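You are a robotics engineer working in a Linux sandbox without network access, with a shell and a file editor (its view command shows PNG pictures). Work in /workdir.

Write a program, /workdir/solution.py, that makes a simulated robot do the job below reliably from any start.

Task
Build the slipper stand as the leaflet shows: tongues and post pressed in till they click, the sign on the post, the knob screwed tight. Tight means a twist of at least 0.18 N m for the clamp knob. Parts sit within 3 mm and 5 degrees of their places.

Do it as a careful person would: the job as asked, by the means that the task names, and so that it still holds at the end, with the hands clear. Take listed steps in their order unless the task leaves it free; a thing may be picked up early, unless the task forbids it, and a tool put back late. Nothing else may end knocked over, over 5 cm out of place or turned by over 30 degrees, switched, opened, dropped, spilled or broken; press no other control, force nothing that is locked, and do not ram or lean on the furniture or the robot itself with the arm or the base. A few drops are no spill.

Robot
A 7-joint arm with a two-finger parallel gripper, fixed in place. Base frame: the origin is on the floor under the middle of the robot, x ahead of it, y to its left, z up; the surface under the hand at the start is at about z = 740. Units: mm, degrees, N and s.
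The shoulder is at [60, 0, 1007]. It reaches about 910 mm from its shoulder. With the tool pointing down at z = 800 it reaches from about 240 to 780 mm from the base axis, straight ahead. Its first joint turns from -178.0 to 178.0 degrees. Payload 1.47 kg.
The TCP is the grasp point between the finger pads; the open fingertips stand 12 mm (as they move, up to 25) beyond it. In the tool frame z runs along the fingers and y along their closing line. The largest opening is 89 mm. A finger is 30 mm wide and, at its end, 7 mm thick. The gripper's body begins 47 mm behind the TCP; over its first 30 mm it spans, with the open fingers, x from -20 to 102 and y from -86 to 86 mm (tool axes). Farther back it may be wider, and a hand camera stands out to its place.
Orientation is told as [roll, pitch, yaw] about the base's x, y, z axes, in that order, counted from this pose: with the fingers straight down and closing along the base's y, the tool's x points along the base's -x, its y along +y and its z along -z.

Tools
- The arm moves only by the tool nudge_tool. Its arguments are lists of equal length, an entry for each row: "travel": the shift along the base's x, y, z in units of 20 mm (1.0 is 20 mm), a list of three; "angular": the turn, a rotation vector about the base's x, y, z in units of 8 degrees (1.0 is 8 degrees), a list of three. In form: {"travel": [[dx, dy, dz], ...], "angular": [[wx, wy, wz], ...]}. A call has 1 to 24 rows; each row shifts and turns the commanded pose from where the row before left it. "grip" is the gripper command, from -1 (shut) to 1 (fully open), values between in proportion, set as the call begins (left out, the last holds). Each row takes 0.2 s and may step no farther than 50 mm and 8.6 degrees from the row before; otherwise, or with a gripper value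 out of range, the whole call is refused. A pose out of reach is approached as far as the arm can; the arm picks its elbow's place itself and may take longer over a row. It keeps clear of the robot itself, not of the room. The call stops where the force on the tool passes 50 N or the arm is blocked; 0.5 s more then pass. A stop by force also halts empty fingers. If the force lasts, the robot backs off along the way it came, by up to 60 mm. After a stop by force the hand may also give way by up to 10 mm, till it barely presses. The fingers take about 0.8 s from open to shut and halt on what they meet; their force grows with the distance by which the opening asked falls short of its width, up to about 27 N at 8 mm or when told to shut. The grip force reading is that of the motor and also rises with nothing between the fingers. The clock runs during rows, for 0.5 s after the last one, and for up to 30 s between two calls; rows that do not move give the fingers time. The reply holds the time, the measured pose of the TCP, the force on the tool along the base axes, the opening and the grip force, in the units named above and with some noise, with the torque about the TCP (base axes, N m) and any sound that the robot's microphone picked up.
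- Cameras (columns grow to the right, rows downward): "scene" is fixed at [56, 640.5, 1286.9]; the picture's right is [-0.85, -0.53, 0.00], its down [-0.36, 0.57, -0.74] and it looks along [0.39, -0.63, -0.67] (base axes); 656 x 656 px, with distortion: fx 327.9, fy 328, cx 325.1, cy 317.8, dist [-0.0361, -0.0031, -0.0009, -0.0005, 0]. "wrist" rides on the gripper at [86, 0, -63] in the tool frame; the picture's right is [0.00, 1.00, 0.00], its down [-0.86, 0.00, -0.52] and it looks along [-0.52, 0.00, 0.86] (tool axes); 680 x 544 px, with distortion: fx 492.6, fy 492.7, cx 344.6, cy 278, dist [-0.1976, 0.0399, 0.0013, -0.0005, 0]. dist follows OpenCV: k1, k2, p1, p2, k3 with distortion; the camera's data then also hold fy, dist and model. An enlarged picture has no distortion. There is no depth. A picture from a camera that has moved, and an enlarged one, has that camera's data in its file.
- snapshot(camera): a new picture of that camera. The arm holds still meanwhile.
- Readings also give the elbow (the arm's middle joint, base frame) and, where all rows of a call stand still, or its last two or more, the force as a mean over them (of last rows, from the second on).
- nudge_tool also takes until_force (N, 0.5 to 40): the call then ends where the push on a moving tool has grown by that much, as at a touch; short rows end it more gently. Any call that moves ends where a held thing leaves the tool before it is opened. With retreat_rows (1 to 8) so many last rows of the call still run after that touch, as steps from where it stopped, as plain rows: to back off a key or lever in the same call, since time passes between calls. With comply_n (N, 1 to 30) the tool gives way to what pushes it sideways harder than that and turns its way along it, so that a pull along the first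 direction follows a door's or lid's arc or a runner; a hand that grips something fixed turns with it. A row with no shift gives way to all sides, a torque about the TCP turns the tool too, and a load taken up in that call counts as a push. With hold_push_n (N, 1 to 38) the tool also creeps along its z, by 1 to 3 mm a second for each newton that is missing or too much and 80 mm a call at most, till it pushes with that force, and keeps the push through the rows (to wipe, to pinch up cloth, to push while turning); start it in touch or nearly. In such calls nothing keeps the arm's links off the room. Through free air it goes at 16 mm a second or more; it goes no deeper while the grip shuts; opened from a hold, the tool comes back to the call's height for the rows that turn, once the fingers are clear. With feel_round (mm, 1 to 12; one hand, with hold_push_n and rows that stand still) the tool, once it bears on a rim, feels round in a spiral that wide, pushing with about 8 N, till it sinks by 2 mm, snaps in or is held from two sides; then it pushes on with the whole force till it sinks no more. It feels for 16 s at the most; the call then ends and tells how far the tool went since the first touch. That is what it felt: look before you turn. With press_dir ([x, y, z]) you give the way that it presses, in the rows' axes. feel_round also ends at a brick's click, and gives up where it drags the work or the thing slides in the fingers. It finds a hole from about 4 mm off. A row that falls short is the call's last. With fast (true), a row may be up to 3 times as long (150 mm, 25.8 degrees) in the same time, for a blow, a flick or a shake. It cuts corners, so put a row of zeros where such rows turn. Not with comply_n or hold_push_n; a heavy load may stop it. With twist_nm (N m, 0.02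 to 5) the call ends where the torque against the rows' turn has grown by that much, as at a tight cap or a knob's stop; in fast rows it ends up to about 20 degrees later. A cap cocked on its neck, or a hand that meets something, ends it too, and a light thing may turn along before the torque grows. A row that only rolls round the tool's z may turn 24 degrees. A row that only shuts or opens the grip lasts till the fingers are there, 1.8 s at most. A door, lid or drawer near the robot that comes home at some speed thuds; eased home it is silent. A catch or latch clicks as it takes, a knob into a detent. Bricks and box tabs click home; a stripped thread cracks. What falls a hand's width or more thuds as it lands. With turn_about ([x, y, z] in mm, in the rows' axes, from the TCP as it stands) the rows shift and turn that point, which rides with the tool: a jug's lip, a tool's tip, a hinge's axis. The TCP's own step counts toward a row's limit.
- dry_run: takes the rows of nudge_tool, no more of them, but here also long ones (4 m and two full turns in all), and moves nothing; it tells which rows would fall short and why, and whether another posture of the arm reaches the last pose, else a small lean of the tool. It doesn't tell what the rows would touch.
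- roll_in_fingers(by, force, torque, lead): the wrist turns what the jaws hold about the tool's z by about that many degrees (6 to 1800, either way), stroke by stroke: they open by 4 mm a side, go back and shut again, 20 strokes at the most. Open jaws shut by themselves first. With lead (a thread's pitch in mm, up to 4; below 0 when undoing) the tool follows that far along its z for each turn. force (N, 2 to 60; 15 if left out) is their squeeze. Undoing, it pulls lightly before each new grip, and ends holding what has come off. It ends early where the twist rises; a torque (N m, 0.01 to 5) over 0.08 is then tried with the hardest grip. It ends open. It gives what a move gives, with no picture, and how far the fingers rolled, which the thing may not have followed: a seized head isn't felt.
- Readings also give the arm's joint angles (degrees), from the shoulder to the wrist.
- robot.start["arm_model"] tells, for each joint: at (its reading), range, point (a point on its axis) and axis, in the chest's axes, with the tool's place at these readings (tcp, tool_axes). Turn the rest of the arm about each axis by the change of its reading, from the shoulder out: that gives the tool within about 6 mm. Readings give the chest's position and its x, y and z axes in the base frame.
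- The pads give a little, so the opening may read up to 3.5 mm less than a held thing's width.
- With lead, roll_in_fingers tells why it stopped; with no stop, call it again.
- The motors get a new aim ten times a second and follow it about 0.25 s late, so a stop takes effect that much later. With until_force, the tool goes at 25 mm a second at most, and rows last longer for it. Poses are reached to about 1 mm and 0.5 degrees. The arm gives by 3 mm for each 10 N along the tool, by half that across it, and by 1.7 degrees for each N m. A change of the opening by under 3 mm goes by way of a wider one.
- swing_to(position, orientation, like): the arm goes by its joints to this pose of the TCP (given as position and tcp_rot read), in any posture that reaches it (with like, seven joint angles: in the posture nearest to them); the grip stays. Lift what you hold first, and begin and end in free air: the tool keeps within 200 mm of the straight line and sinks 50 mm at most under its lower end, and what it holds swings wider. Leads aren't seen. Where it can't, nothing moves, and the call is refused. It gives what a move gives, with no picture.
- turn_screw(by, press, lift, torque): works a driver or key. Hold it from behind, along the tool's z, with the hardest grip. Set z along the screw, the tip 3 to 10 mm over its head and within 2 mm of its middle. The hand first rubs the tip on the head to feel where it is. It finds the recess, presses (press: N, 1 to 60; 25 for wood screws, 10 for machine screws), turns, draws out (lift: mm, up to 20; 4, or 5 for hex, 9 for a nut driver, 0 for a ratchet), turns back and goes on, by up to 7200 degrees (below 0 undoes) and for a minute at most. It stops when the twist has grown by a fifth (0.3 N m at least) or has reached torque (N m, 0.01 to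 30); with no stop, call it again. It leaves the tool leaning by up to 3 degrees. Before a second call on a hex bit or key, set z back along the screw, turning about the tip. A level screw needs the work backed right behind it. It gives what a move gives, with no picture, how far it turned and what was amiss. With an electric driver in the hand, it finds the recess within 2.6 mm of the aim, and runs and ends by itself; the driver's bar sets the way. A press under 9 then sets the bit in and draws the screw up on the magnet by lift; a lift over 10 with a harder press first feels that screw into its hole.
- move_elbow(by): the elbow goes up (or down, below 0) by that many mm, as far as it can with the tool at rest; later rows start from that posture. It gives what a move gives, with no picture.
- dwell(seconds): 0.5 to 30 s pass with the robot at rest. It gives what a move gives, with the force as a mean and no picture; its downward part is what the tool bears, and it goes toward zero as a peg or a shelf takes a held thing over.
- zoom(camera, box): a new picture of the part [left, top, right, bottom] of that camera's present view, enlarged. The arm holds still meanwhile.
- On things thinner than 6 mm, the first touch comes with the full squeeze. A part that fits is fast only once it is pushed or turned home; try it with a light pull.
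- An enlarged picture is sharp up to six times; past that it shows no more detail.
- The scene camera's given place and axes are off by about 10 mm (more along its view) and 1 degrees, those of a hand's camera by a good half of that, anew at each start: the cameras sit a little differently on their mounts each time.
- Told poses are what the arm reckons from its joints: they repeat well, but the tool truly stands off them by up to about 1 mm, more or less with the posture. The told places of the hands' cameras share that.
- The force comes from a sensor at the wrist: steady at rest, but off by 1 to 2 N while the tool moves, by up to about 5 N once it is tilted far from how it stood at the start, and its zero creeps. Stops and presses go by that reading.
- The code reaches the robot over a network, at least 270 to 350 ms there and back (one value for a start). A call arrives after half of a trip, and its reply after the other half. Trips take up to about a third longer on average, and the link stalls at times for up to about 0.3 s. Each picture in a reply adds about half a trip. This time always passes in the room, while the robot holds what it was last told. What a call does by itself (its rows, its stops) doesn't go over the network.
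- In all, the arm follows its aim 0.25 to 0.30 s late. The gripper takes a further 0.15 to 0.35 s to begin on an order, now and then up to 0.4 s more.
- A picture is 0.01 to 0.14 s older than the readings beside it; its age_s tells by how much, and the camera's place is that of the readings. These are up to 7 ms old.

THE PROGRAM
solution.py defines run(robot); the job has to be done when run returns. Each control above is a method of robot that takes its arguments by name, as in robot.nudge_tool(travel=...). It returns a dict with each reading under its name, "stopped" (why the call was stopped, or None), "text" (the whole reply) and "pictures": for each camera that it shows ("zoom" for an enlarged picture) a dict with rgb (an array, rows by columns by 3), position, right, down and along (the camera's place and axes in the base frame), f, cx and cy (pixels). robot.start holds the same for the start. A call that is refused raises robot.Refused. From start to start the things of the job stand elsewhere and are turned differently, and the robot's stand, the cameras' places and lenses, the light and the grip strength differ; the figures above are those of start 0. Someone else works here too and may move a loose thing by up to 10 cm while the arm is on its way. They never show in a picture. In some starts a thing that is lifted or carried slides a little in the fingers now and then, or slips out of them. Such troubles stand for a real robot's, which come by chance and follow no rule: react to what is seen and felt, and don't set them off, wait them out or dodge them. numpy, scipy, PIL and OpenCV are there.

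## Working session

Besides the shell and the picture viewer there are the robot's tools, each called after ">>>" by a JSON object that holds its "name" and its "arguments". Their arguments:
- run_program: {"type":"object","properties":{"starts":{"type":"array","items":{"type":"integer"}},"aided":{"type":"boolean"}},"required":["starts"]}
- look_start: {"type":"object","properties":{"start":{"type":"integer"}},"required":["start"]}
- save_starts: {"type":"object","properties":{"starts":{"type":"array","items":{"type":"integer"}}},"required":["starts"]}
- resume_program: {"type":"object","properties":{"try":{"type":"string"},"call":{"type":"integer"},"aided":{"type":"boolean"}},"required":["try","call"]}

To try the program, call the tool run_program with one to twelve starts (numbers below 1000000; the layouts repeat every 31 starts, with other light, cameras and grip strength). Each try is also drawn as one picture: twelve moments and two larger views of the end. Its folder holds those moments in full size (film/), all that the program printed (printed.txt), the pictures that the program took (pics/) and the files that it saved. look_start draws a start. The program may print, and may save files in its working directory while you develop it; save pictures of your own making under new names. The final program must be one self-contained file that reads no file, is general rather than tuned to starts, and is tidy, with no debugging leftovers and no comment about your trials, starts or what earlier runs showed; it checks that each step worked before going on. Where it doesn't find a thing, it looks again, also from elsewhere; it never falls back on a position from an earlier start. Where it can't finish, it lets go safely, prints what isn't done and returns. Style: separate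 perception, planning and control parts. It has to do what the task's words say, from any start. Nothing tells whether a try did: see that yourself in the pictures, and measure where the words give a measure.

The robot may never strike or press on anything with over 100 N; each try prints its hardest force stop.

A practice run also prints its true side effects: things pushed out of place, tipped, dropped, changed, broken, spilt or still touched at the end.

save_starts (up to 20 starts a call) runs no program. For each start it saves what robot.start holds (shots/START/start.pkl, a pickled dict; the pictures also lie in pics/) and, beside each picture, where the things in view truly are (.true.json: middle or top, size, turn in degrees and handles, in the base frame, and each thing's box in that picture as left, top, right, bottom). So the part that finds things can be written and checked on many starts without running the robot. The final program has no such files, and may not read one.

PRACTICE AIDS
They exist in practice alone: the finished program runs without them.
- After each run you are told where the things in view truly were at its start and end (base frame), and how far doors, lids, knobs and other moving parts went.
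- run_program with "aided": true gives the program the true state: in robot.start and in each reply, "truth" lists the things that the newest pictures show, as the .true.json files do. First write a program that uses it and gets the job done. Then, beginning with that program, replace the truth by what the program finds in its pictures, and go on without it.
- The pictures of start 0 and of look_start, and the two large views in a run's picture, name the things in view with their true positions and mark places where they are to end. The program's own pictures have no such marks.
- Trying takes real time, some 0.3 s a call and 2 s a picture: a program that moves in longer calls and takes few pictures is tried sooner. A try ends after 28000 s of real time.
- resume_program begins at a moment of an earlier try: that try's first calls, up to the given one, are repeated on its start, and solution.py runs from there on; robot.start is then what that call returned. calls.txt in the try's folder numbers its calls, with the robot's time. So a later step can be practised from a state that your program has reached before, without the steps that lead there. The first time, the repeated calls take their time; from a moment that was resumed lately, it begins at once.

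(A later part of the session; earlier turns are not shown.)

>>> {"name": "run_program", "arguments": {"starts": [2047,2048,2049,2050,2051,2052,2053,2054,2055,2056,2057,2058]}}

```text
start 2047: the program ran to its end; ended at 1049 s after 418 calls; force stops 0; side effects: none; picture: runs/044_start2047/film.png
truly, at the start (base frame, mm): slipper stand base middle [639.0, -98.0, 753.0], turned -88.0 degrees; slipper sign middle [476.0, -254.0, 758.0], turned -101.0 degrees; short tongue middle [631.0, -406.0, 746.0], turned -73.0 degrees; short tongue middle [573.0, 91.0, 746.0], turned -103.0 degrees; long tongue middle [753.0, 143.0, 746.0], turned -85.0 degrees; long tongue middle [649.0, -313.0, 746.0], turned -91.0 degrees; stand post middle [750.0, -121.0, 749.0], turned -179.0 degrees; clamp knob middle [695.0, 221.0, 754.0], turned 167.0 degrees; small nine tile middle [500.0, 255.0, 749.0], turned -78.0 degrees; small two tile middle [575.0, 255.0, 749.0], turned -65.0 degrees; small zero tile middle [500.0, 330.0, 749.0], turned -155.0 degrees
truly, at the end (base frame, mm): slipper stand base middle [638.0, -98.0, 753.0], turned -88.0 degrees; slipper sign middle [639.0, -98.0, 974.0], turned -87.0 degrees; short tongue middle [599.0, -166.0, 815.0], turned -89.0 degrees; short tongue middle [594.0, -34.0, 815.0], turned -89.0 degrees; long tongue middle [678.0, -30.0, 840.0], turned -89.0 degrees; long tongue middle [683.0, -162.0, 840.0], turned -89.0 degrees; stand post middle [638.0, -98.0, 876.0], turned -88.0 degrees; clamp knob middle [638.0, -98.0, 1006.0], turned 122.0 degrees; small nine tile middle [500.0, 255.0, 749.0], turned -78.0 degrees; small zero tile middle [500.0, 330.0, 749.0], turned -155.0 degrees; small seven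 tile middle [500.0, 400.0, 749.0], turned -70.0 degrees; small two tile middle [575.0, 255.0, 749.0], turned -65.0 degrees; small six tile middle [575.0, 330.0, 749.0], turned -105.0 degrees
setback while mounting the long tongue: the fingers missed the long tongue
setback while mounting the post: the post slipped out of the fingers
the stand is built

start 2048: the program ran to its end; ended at 924 s after 358 calls; force stops 0; side effects: none; picture: runs/044_start2048/film.png
truly, at the start (base frame, mm): slipper stand base middle [635.0, -105.0, 753.0], turned -86.0 degrees; slipper sign middle [434.0, -35.0, 758.0], turned -164.0 degrees; short tongue middle [567.0, -419.0, 746.0], turned -85.0 degrees; short tongue middle [652.0, 67.0, 746.0], turned -86.0 degrees; long tongue middle [644.0, 150.0, 746.0], turned -84.0 degrees; long tongue middle [664.0, -299.0, 746.0], turned -98.0 degrees; stand post middle [755.0, -111.0, 749.0], turned -180.0 degrees; clamp knob middle [435.0, 64.0, 754.0], turned 32.0 degrees; small zero tile middle [500.0, 330.0, 749.0], turned -155.0 degrees; small nine tile middle [500.0, 255.0, 749.0], turned -78.0 degrees; small seven tile middle [500.0, 400.0, 749.0], turned -70.0 degrees; small six tile middle [575.0, 330.0, 749.0], turned -105.0 degrees; small two tile middle [575.0, 255.0, 749.0], turned -65.0 degrees; small one tile middle [575.0, 400.0, 749.0], turned -98.0 degrees; per sack tile middle [650.0, 320.0, 748.0], turned -110.0 degrees; round sale tile middle [650.0, 400.0, 748.0], turned -40.0 degrees
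truly, at the end (base frame, mm): slipper stand base middle [634.0, -105.0, 753.0], turned -85.0 degrees; slipper sign middle [634.0, -106.0, 974.0], turned -85.0 degrees; short tongue middle [598.0, -175.0, 815.0], turned -87.0 degrees; short tongue middle [587.0, -43.0, 815.0], turned -87.0 degrees; long tongue middle [671.0, -36.0, 840.0], turned -86.0 degrees; long tongue middle [681.0, -168.0, 840.0], turned -86.0 degrees; stand post middle [634.0, -105.0, 876.0], turned 94.0 degrees; clamp knob middle [634.0, -105.0, 1006.0], turned -7.0 degrees; small nine tile middle [500.0, 255.0, 749.0], turned -78.0 degrees; small zero tile middle [500.0, 330.0, 749.0], turned -155.0 degrees; small seven tile middle [500.0, 400.0, 749.0], turned -70.0 degrees; small two tile middle [575.0, 255.0, 749.0], turned -65.0 degrees; small six tile middle [575.0, 330.0, 749.0], turned -105.0 degrees
setback while mounting the post: the post slipped out of the fingers
the stand is built

start 2049: the program ran to its end; ended at 851 s after 324 calls; force stops 0; side effects: none; picture: runs/044_start2049/film.png
truly, at the start (base frame, mm): slipper stand base middle [645.0, 89.0, 753.0], turned -93.0 degrees; slipper sign middle [461.0, 39.0, 758.0], turned -60.0 degrees; short tongue middle [691.0, -225.0, 746.0], turned -60.0 degrees; short tongue middle [695.0, 269.0, 746.0], turned -83.0 degrees; long tongue middle [736.0, 378.0, 746.0], turned -108.0 degrees; long tongue middle [676.0, -91.0, 746.0], turned -96.0 degrees; stand post middle [755.0, 89.0, 749.0], turned -180.0 degrees; clamp knob middle [506.0, 285.0, 754.0], turned 62.0 degrees
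truly, at the end (base frame, mm): slipper stand base middle [645.0, 89.0, 753.0], turned -93.0 degrees; slipper sign middle [645.0, 89.0, 974.0], turned -93.0 degrees; short tongue middle [607.0, 157.0, 815.0], turned -95.0 degrees; short tongue middle [599.0, 26.0, 815.0], turned -95.0 degrees; long tongue middle [683.0, 20.0, 840.0], turned -94.0 degrees; long tongue middle [691.0, 152.0, 840.0], turned -94.0 degrees; stand post middle [645.0, 89.0, 876.0], turned -94.0 degrees; clamp knob middle [645.0, 89.0, 1006.0], turned 17.0 degrees
the stand is built

start 2050: the program ran to its end; ended at 1299 s after 521 calls; force stops 0; side effects: none; picture: runs/044_start2050/film.png
truly, at the start (base frame, mm): slipper stand base middle [613.0, 20.0, 753.0], turned -88.0 degrees; slipper sign middle [503.0, -241.0, 758.0], turned -83.0 degrees; short tongue middle [604.0, -258.0, 746.0], turned -93.0 degrees; short tongue middle [716.0, 211.0, 746.0], turned -85.0 degrees; long tongue middle [744.0, 330.0, 746.0], turned -77.0 degrees; long tongue middle [660.0, -145.0, 746.0], turned -89.0 degrees; stand post middle [740.0, 27.0, 749.0], turned -178.0 degrees; clamp knob middle [449.0, 94.0, 754.0], turned -151.0 degrees; small nine tile middle [500.0, 405.0, 749.0], turned -78.0 degrees; small two tile middle [575.0, 405.0, 749.0], turned -65.0 degrees
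truly, at the end (base frame, mm): slipper stand base middle [613.0, 20.0, 753.0], turned -88.0 degrees; slipper sign middle [613.0, 20.0, 974.0], turned -87.0 degrees; short tongue middle [573.0, -48.0, 815.0], turned 92.0 degrees; short tongue middle [568.0, 84.0, 815.0], turned -88.0 degrees; long tongue middle [657.0, -45.0, 840.0], turned -88.0 degrees; long tongue middle [652.0, 87.0, 840.0], turned -88.0 degrees; stand post middle [613.0, 20.0, 876.0], turned -88.0 degrees; clamp knob middle [613.0, 20.0, 1006.0], turned 177.0 degrees
setback while mounting the post: the post slipped out of the fingers
setback while mounting the short tongue: the short tongue slipped out of the fingers
setback while mounting the short tongue: the short tongue slipped out of the fingers
setback while mounting the short tongue: the short tongue slipped out of the fingers
the stand is built

start 2051: the program ran to its end; ended at 846 s after 322 calls; force stops 0; side effects: none; picture: runs/044_start2051/film.png
truly, at the start (base frame, mm): slipper stand base middle [546.0, 53.0, 753.0], turned -2.0 degrees; slipper sign middle [475.0, -282.0, 758.0], turned -45.0 degrees; short tongue middle [676.0, -278.0, 746.0], turned -104.0 degrees; short tongue middle [665.0, 170.0, 746.0], turned -90.0 degrees; long tongue middle [654.0, 238.0, 746.0], turned -91.0 degrees; long tongue middle [560.0, -95.0, 746.0], turned -106.0 degrees; stand post middle [725.0, -3.0, 749.0], turned -178.0 degrees; clamp knob middle [706.0, 317.0, 754.0], turned -24.0 degrees
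truly, at the end (base frame, mm): slipper stand base middle [546.0, 53.0, 753.0], turned -2.0 degrees; slipper sign middle [546.0, 53.0, 974.0], turned -3.0 degrees; short tongue middle [478.0, 14.0, 815.0], turned -2.0 degrees; short tongue middle [610.0, 9.0, 815.0], turned -3.0 degrees; long tongue middle [482.0, 98.0, 840.0], turned 178.0 degrees; long tongue middle [613.0, 93.0, 840.0], turned -2.0 degrees; stand post middle [546.0, 53.0, 876.0], turned -3.0 degrees; clamp knob middle [546.0, 53.0, 1006.0], turned -71.0 degrees
setback while mounting the long tongue: the long tongue is no longer where it was
the stand is built

start 2052: the program ran to its end; ended at 855 s after 331 calls; force stops 0; side effects: none; picture: runs/044_start2052/film.png
truly, at the start (base frame, mm): slipper stand base middle [535.0, 26.0, 753.0], turned -180.0 degrees; slipper sign middle [425.0, -123.0, 758.0], turned 160.0 degrees; short tongue middle [640.0, -325.0, 746.0], turned -63.0 degrees; short tongue middle [638.0, 177.0, 746.0], turned -114.0 degrees; long tongue middle [675.0, 285.0, 746.0], turned -87.0 degrees; long tongue middle [650.0, -203.0, 746.0], turned -96.0 degrees; stand post middle [705.0, -22.0, 749.0], turned 178.0 degrees; clamp knob middle [523.0, 259.0, 754.0], turned -93.0 degrees
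truly, at the end (base frame, mm): slipper stand base middle [535.0, 26.0, 753.0], turned -180.0 degrees; slipper sign middle [535.0, 25.0, 974.0], turned 180.0 degrees; short tongue middle [601.0, 68.0, 815.0], turned -179.0 degrees; short tongue middle [469.0, 67.0, 815.0], turned -179.0 degrees; long tongue middle [469.0, -17.0, 840.0], turned -1.0 degrees; long tongue middle [601.0, -16.0, 840.0], turned 0.0 degrees; stand post middle [535.0, 26.0, 876.0], turned -179.0 degrees; clamp knob middle [535.0, 26.0, 1006.0], turned -129.0 degrees
setback while mounting the long tongue: the long tongue slipped out of the fingers
the stand is built

start 2053: the program ran to its end; ended at 977 s after 392 calls; force stops 0; side effects: none; picture: runs/044_start2053/film.png
truly, at the start (base frame, mm): slipper stand base middle [636.0, -59.0, 753.0], turned -96.0 degrees; slipper sign middle [436.0, -193.0, 758.0], turned -53.0 degrees; short tongue middle [612.0, -360.0, 746.0], turned -111.0 degrees; short tongue middle [727.0, 143.0, 746.0], turned -75.0 degrees; long tongue middle [545.0, 218.0, 746.0], turned -101.0 degrees; long tongue middle [679.0, -240.0, 746.0], turned -92.0 degrees; stand post middle [755.0, -61.0, 749.0], turned -180.0 degrees; clamp knob middle [821.0, 45.0, 754.0], turned 47.0 degrees
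truly, at the end (base frame, mm): slipper stand base middle [636.0, -59.0, 753.0], turned -96.0 degrees; slipper sign middle [636.0, -59.0, 974.0], turned -95.0 degrees; short tongue middle [588.0, -120.0, 815.0], turned -95.0 degrees; short tongue middle [601.0, 11.0, 815.0], turned -96.0 degrees; long tongue middle [685.0, 2.0, 840.0], turned -96.0 degrees; stand post middle [636.0, -59.0, 876.0], turned -96.0 degrees; clamp knob middle [636.0, -59.0, 1006.0], turned -79.0 degrees; small nine tile middle [500.0, 305.0, 749.0], turned -78.0 degrees; small zero tile middle [500.0, 380.0, 749.0], turned -155.0 degrees; small two tile middle [575.0, 305.0, 749.0], turned -65.0 degrees; small seven tile middle [500.0, 450.0, 749.0], turned -70.0 degrees; small six tile middle [575.0, 380.0, 749.0], turned -105.0 degrees
setback while mounting the short tongue: the short tongue slipped out of the fingers
the stand is built

start 2054: the program ran to its end; ended at 944 s after 334 calls; force stops 0; side effects: none; picture: runs/044_start2054/film.png
truly, at the start (base frame, mm): slipper stand base middle [416.0, 8.0, 753.0], turned -24.0 degrees; slipper sign middle [660.0, 75.0, 758.0], turned -73.0 degrees; short tongue middle [679.0, -196.0, 746.0], turned -77.0 degrees; short tongue middle [603.0, 249.0, 746.0], turned -106.0 degrees; long tongue middle [636.0, 357.0, 746.0], turned -103.0 degrees; long tongue middle [664.0, -104.0, 746.0], turned -83.0 degrees; stand post middle [749.0, 94.0, 749.0], turned 176.0 degrees; clamp knob middle [403.0, 356.0, 754.0], turned -19.0 degrees
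truly, at the end (base frame, mm): slipper stand base middle [415.0, 7.0, 753.0], turned -24.0 degrees; slipper sign middle [415.0, 7.0, 974.0], turned -24.0 degrees; short tongue middle [338.0, -4.0, 815.0], turned -26.0 degrees; short tongue middle [458.0, -58.0, 815.0], turned -26.0 degrees; long tongue middle [372.0, 73.0, 840.0], turned 157.0 degrees; long tongue middle [493.0, 19.0, 840.0], turned 157.0 degrees; stand post middle [415.0, 7.0, 876.0], turned -24.0 degrees; clamp knob middle [415.0, 7.0, 1006.0], turned 180.0 degrees
setback while mounting the short tongue: the short tongue slipped out of the fingers
the stand is built

start 2055: the program ran to its end; ended at 793 s after 298 calls; force stops 0; side effects: none; picture: runs/044_start2055/film.png
truly, at the start (base frame, mm): slipper stand base middle [436.0, -59.0, 753.0], turned -62.0 degrees; slipper sign middle [623.0, -114.0, 758.0], turned -114.0 degrees; short tongue middle [549.0, -371.0, 746.0], turned -97.0 degrees; short tongue middle [669.0, 60.0, 746.0], turned -86.0 degrees; long tongue middle [700.0, 162.0, 746.0], turned -73.0 degrees; long tongue middle [618.0, -278.0, 746.0], turned -76.0 degrees; stand post middle [755.0, -111.0, 749.0], turned 180.0 degrees; clamp knob middle [379.0, 157.0, 754.0], turned 14.0 degrees; small nine tile middle [500.0, 255.0, 749.0], turned -78.0 degrees; small zero tile middle [500.0, 330.0, 749.0], turned -155.0 degrees; small two tile middle [575.0, 255.0, 749.0], turned -65.0 degrees; small six tile middle [575.0, 330.0, 749.0], turned -105.0 degrees; small seven tile middle [500.0, 400.0, 749.0], turned -70.0 degrees
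truly, at the end (base frame, mm): slipper stand base middle [436.0, -59.0, 753.0], turned -63.0 degrees; slipper sign middle [436.0, -59.0, 974.0], turned -63.0 degrees; short tongue middle [429.0, -137.0, 815.0], turned -63.0 degrees; short tongue middle [368.0, -20.0, 815.0], turned -62.0 degrees; long tongue middle [443.0, 19.0, 840.0], turned 117.0 degrees; long tongue middle [504.0, -98.0, 840.0], turned 118.0 degrees; stand post middle [436.0, -59.0, 876.0], turned 117.0 degrees; clamp knob middle [436.0, -59.0, 1006.0], turned -37.0 degrees; small nine tile middle [500.0, 255.0, 749.0], turned -78.0 degrees; small zero tile middle [500.0, 330.0, 749.0], turned -155.0 degrees; small seven tile middle [500.0, 400.0, 749.0], turned -70.0 degrees; small two tile middle [575.0, 255.0, 749.0], turned -65.0 degrees; small six tile middle [575.0, 330.0, 749.0], turned -105.0 degrees
the stand is built

start 2056: the program ran to its end; ended at 873 s after 337 calls; force stops 0; side effects: none; picture: runs/044_start2056/film.png
truly, at the start (base frame, mm): slipper stand base middle [595.0, 1.0, 753.0], turned -92.0 degrees; slipper sign middle [440.0, -25.0, 758.0], turned 99.0 degrees; short tongue middle [646.0, -319.0, 746.0], turned -99.0 degrees; short tongue middle [665.0, 170.0, 746.0], turned -90.0 degrees; long tongue middle [609.0, 255.0, 746.0], turned -78.0 degrees; long tongue middle [588.0, -187.0, 746.0], turned -73.0 degrees; stand post middle [768.0, 40.0, 749.0], turned 180.0 degrees; clamp knob middle [733.0, 331.0, 754.0], turned 95.0 degrees
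truly, at the end (base frame, mm): slipper stand base middle [595.0, 1.0, 753.0], turned -92.0 degrees; slipper sign middle [595.0, 1.0, 974.0], turned 88.0 degrees; short tongue middle [556.0, 69.0, 815.0], turned -92.0 degrees; short tongue middle [551.0, -63.0, 815.0], turned -92.0 degrees; long tongue middle [635.0, -66.0, 840.0], turned -92.0 degrees; long tongue middle [640.0, 66.0, 840.0], turned -92.0 degrees; stand post middle [595.0, 1.0, 876.0], turned -92.0 degrees; clamp knob middle [595.0, 1.0, 1006.0], turned 106.0 degrees
the stand is built

start 2057: the program ran to its end; ended at 922 s after 347 calls; force stops 0; side effects: none; picture: runs/044_start2057/film.png
truly, at the start (base frame, mm): slipper stand base middle [571.0, -27.0, 753.0], turned 19.0 degrees; slipper sign middle [444.0, -236.0, 758.0], turned 69.0 degrees; short tongue middle [594.0, -293.0, 746.0], turned -63.0 degrees; short tongue middle [606.0, 126.0, 746.0], turned -91.0 degrees; long tongue middle [738.0, 269.0, 746.0], turned -107.0 degrees; long tongue middle [640.0, -188.0, 746.0], turned -87.0 degrees; stand post middle [755.0, -7.0, 749.0], turned -179.0 degrees; clamp knob middle [471.0, 138.0, 754.0], turned -61.0 degrees
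truly, at the end (base frame, mm): slipper stand base middle [571.0, -27.0, 753.0], turned 19.0 degrees; slipper sign middle [571.0, -27.0, 974.0], turned -161.0 degrees; short tongue middle [521.0, -88.0, 815.0], turned 18.0 degrees; short tongue middle [646.0, -46.0, 815.0], turned 18.0 degrees; long tongue middle [495.0, -8.0, 840.0], turned -162.0 degrees; long tongue middle [620.0, 33.0, 840.0], turned 19.0 degrees; stand post middle [571.0, -27.0, 876.0], turned 18.0 degrees; clamp knob middle [571.0, -27.0, 1006.0], turned -106.0 degrees; small nine tile middle [500.0, 355.0, 749.0], turned -78.0 degrees; small zero tile middle [500.0, 430.0, 749.0], turned -155.0 degrees; small two tile middle [575.0, 355.0, 749.0], turned -65.0 degrees
setback while mounting the post: the post slipped out of the fingers
the stand is built

start 2058: the program ran to its end; ended at 754 s after 290 calls; force stops 0; side effects: none; picture: runs/044_start2058/film.png
truly, at the start (base frame, mm): slipper stand base middle [456.0, 10.0, 753.0], turned -117.0 degrees; slipper sign middle [598.0, -336.0, 758.0], turned -90.0 degrees; short tongue middle [733.0, -343.0, 746.0], turned -110.0 degrees; short tongue middle [674.0, 110.0, 746.0], turned -111.0 degrees; long tongue middle [712.0, 204.0, 746.0], turned -94.0 degrees; long tongue middle [720.0, -245.0, 746.0], turned -90.0 degrees; stand post middle [715.0, -84.0, 749.0], turned 155.0 degrees; clamp knob middle [712.0, 285.0, 754.0], turned -17.0 degrees; small nine tile middle [550.0, 305.0, 749.0], turned -78.0 degrees; small two tile middle [625.0, 305.0, 749.0], turned -65.0 degrees
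truly, at the end (base frame, mm): slipper stand base middle [456.0, 10.0, 753.0], turned -117.0 degrees; slipper sign middle [456.0, 10.0, 974.0], turned -118.0 degrees; short tongue middle [389.0, -30.0, 815.0], turned -118.0 degrees; short tongue middle [448.0, 87.0, 815.0], turned -117.0 degrees; long tongue middle [463.0, -68.0, 840.0], turned 64.0 degrees; long tongue middle [523.0, 49.0, 840.0], turned 63.0 degrees; stand post middle [456.0, 10.0, 876.0], turned 64.0 degrees; clamp knob middle [456.0, 10.0, 1006.0], turned -66.0 degrees
the stand is built
```

```bash
cd /workdir && cmp solution.py dev/sol_044.py && echo same; ls runs/044_start2053/ runs/044_start2053/film | head -50; ls runs/044_start2053/pics | tail -8; tail -20 runs/044_start2053/printed.txt
```

```text
same
runs/044_start2053/:
calls.txt
film
film.png
pics
printed.txt
solution.py

runs/044_start2053/film:
00_0s.png
01_32s.png
02_93s.png
03_123s.png
04_179s.png
05_222s.png
06_312s.png
07_386s.png
08_531s.png
09_666s.png
10_895s.png
11_977s.png
413_wrist.json
413_wrist.png
423_wrist.json
423_wrist.png
425_wrist.json
425_wrist.png
440_wrist.json
440_wrist.png
setback while mounting the short tongue: the short tongue slipped out of the fingers
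the stand is built
```

View /workdir/runs/044_start2053/film.png

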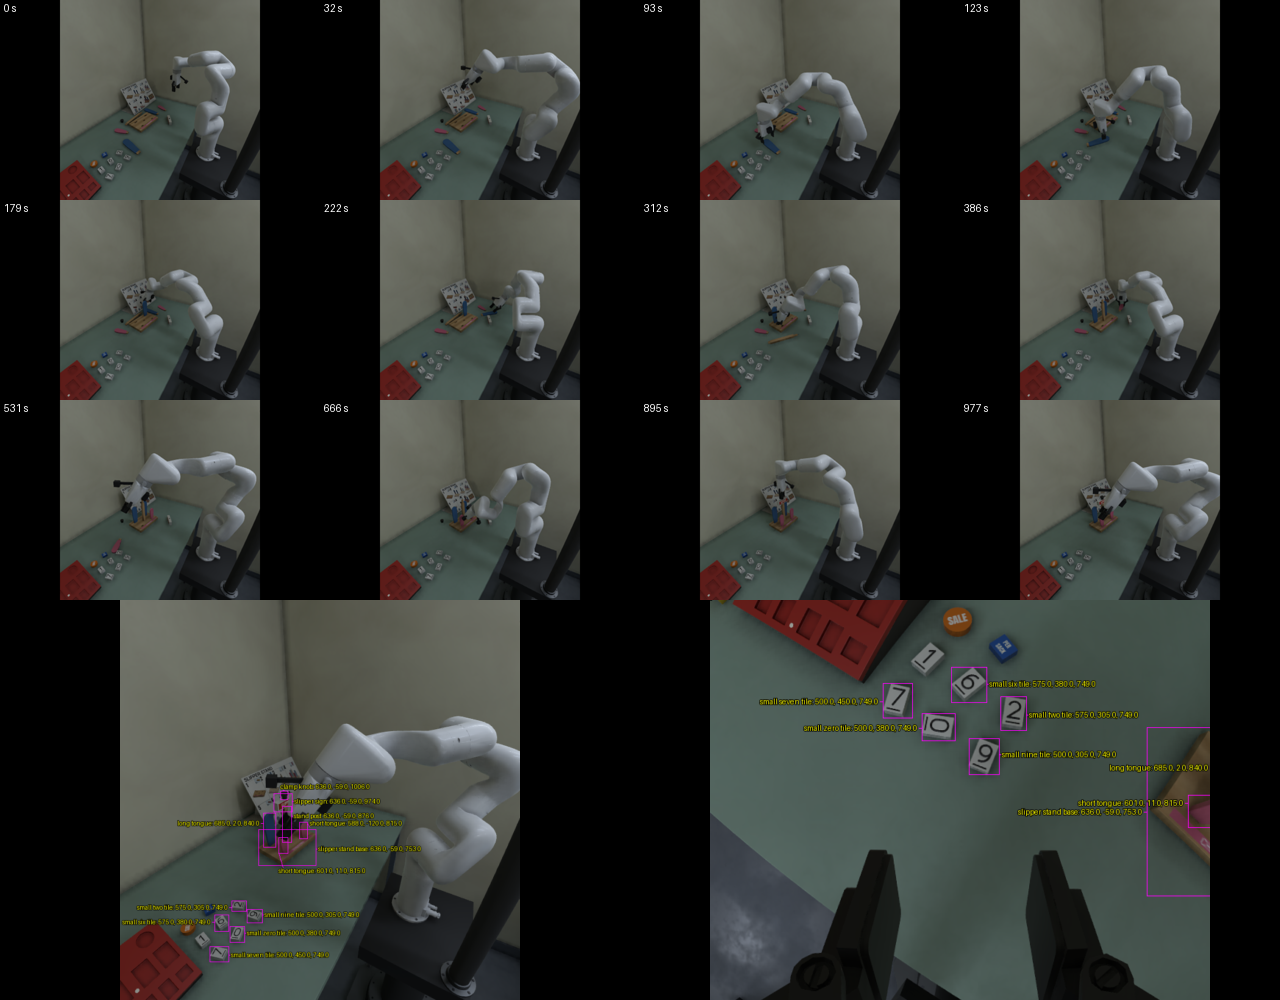

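```bash
cd /workdir && python3 -c "
from PIL import Image
ims=[Image.open(f'runs/044_start2053/pics/{n}_wrist.png').convert('RGB') for n in (413,423,425,440)]
W,H=ims[0].size
o=Image.new('RGB',(2*W,2*H))
for i,im in enumerate(ims): o.paste(im,((i%2)*W,(i//2)*H))
o.save('/tmp/last2053.png')
"; tail -12 runs/044_start2053/calls.txt; wc -l solution.py; grep -n "open(\|truth\|\.pkl\|np\.load\|imread" solution.py | head
```

```text
377 785.1 s nudge_tool
378 788.1 s nudge_tool
379 789.8 s nudge_tool
380 791.4 s nudge_tool
381 842.8 s roll_in_fingers
382 894.5 s roll_in_fingers
383 947.4 s roll_in_fingers
384 969.9 s roll_in_fingers
385 971.9 s nudge_tool
386 972.3 s snapshot
387 975.3 s swing_to
388 976.7 s swing_to
2375 solution.py
```

View /tmp/last2053.png

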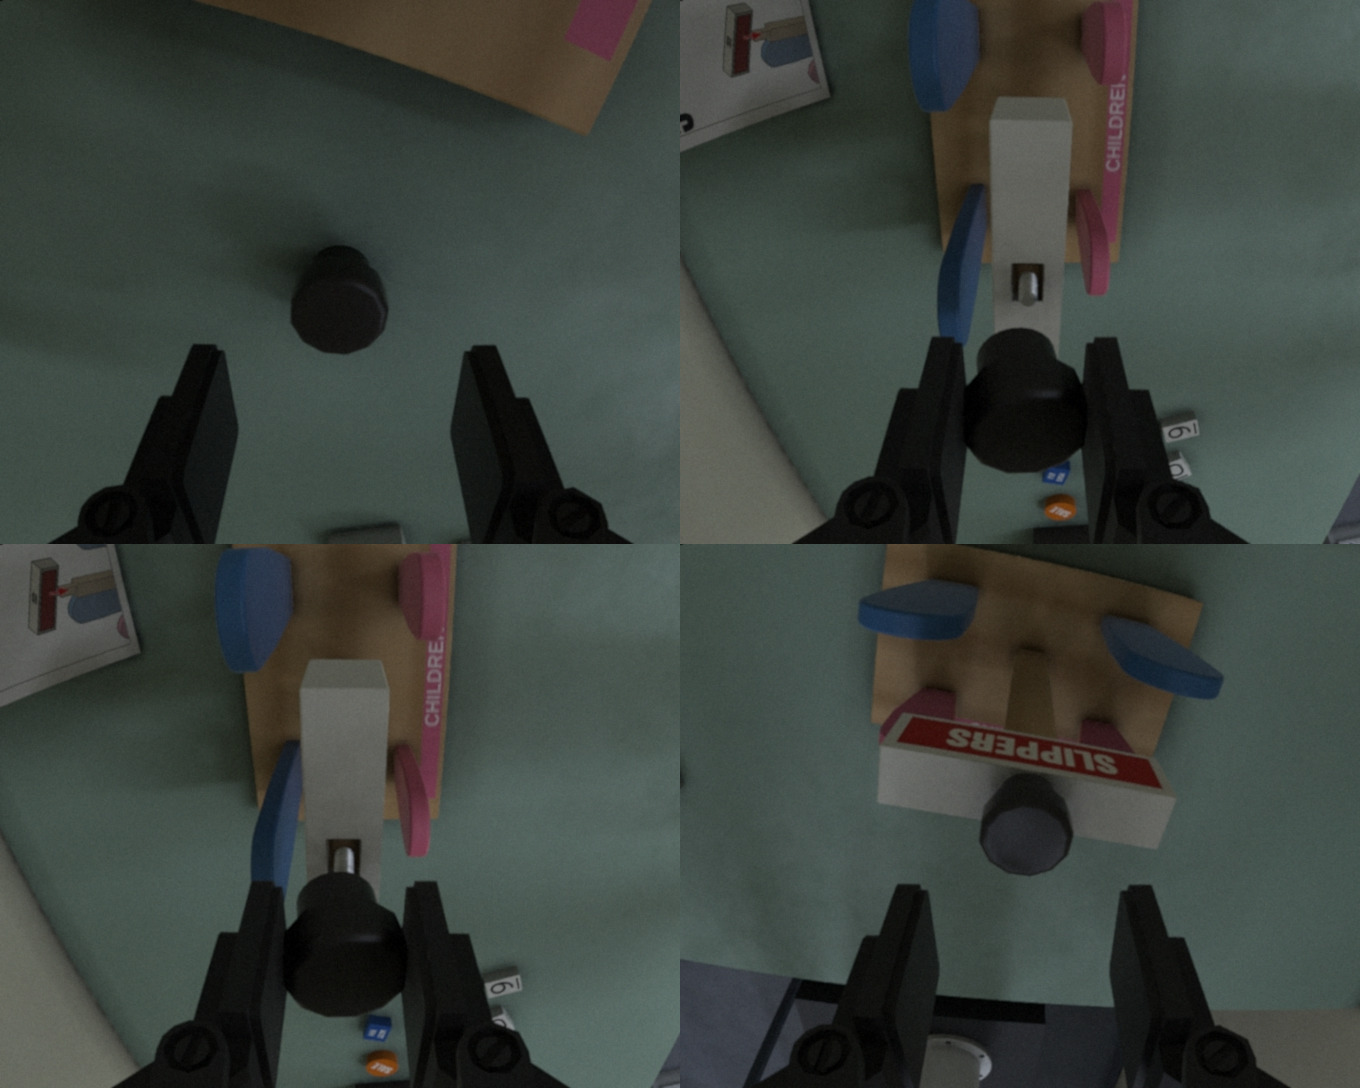

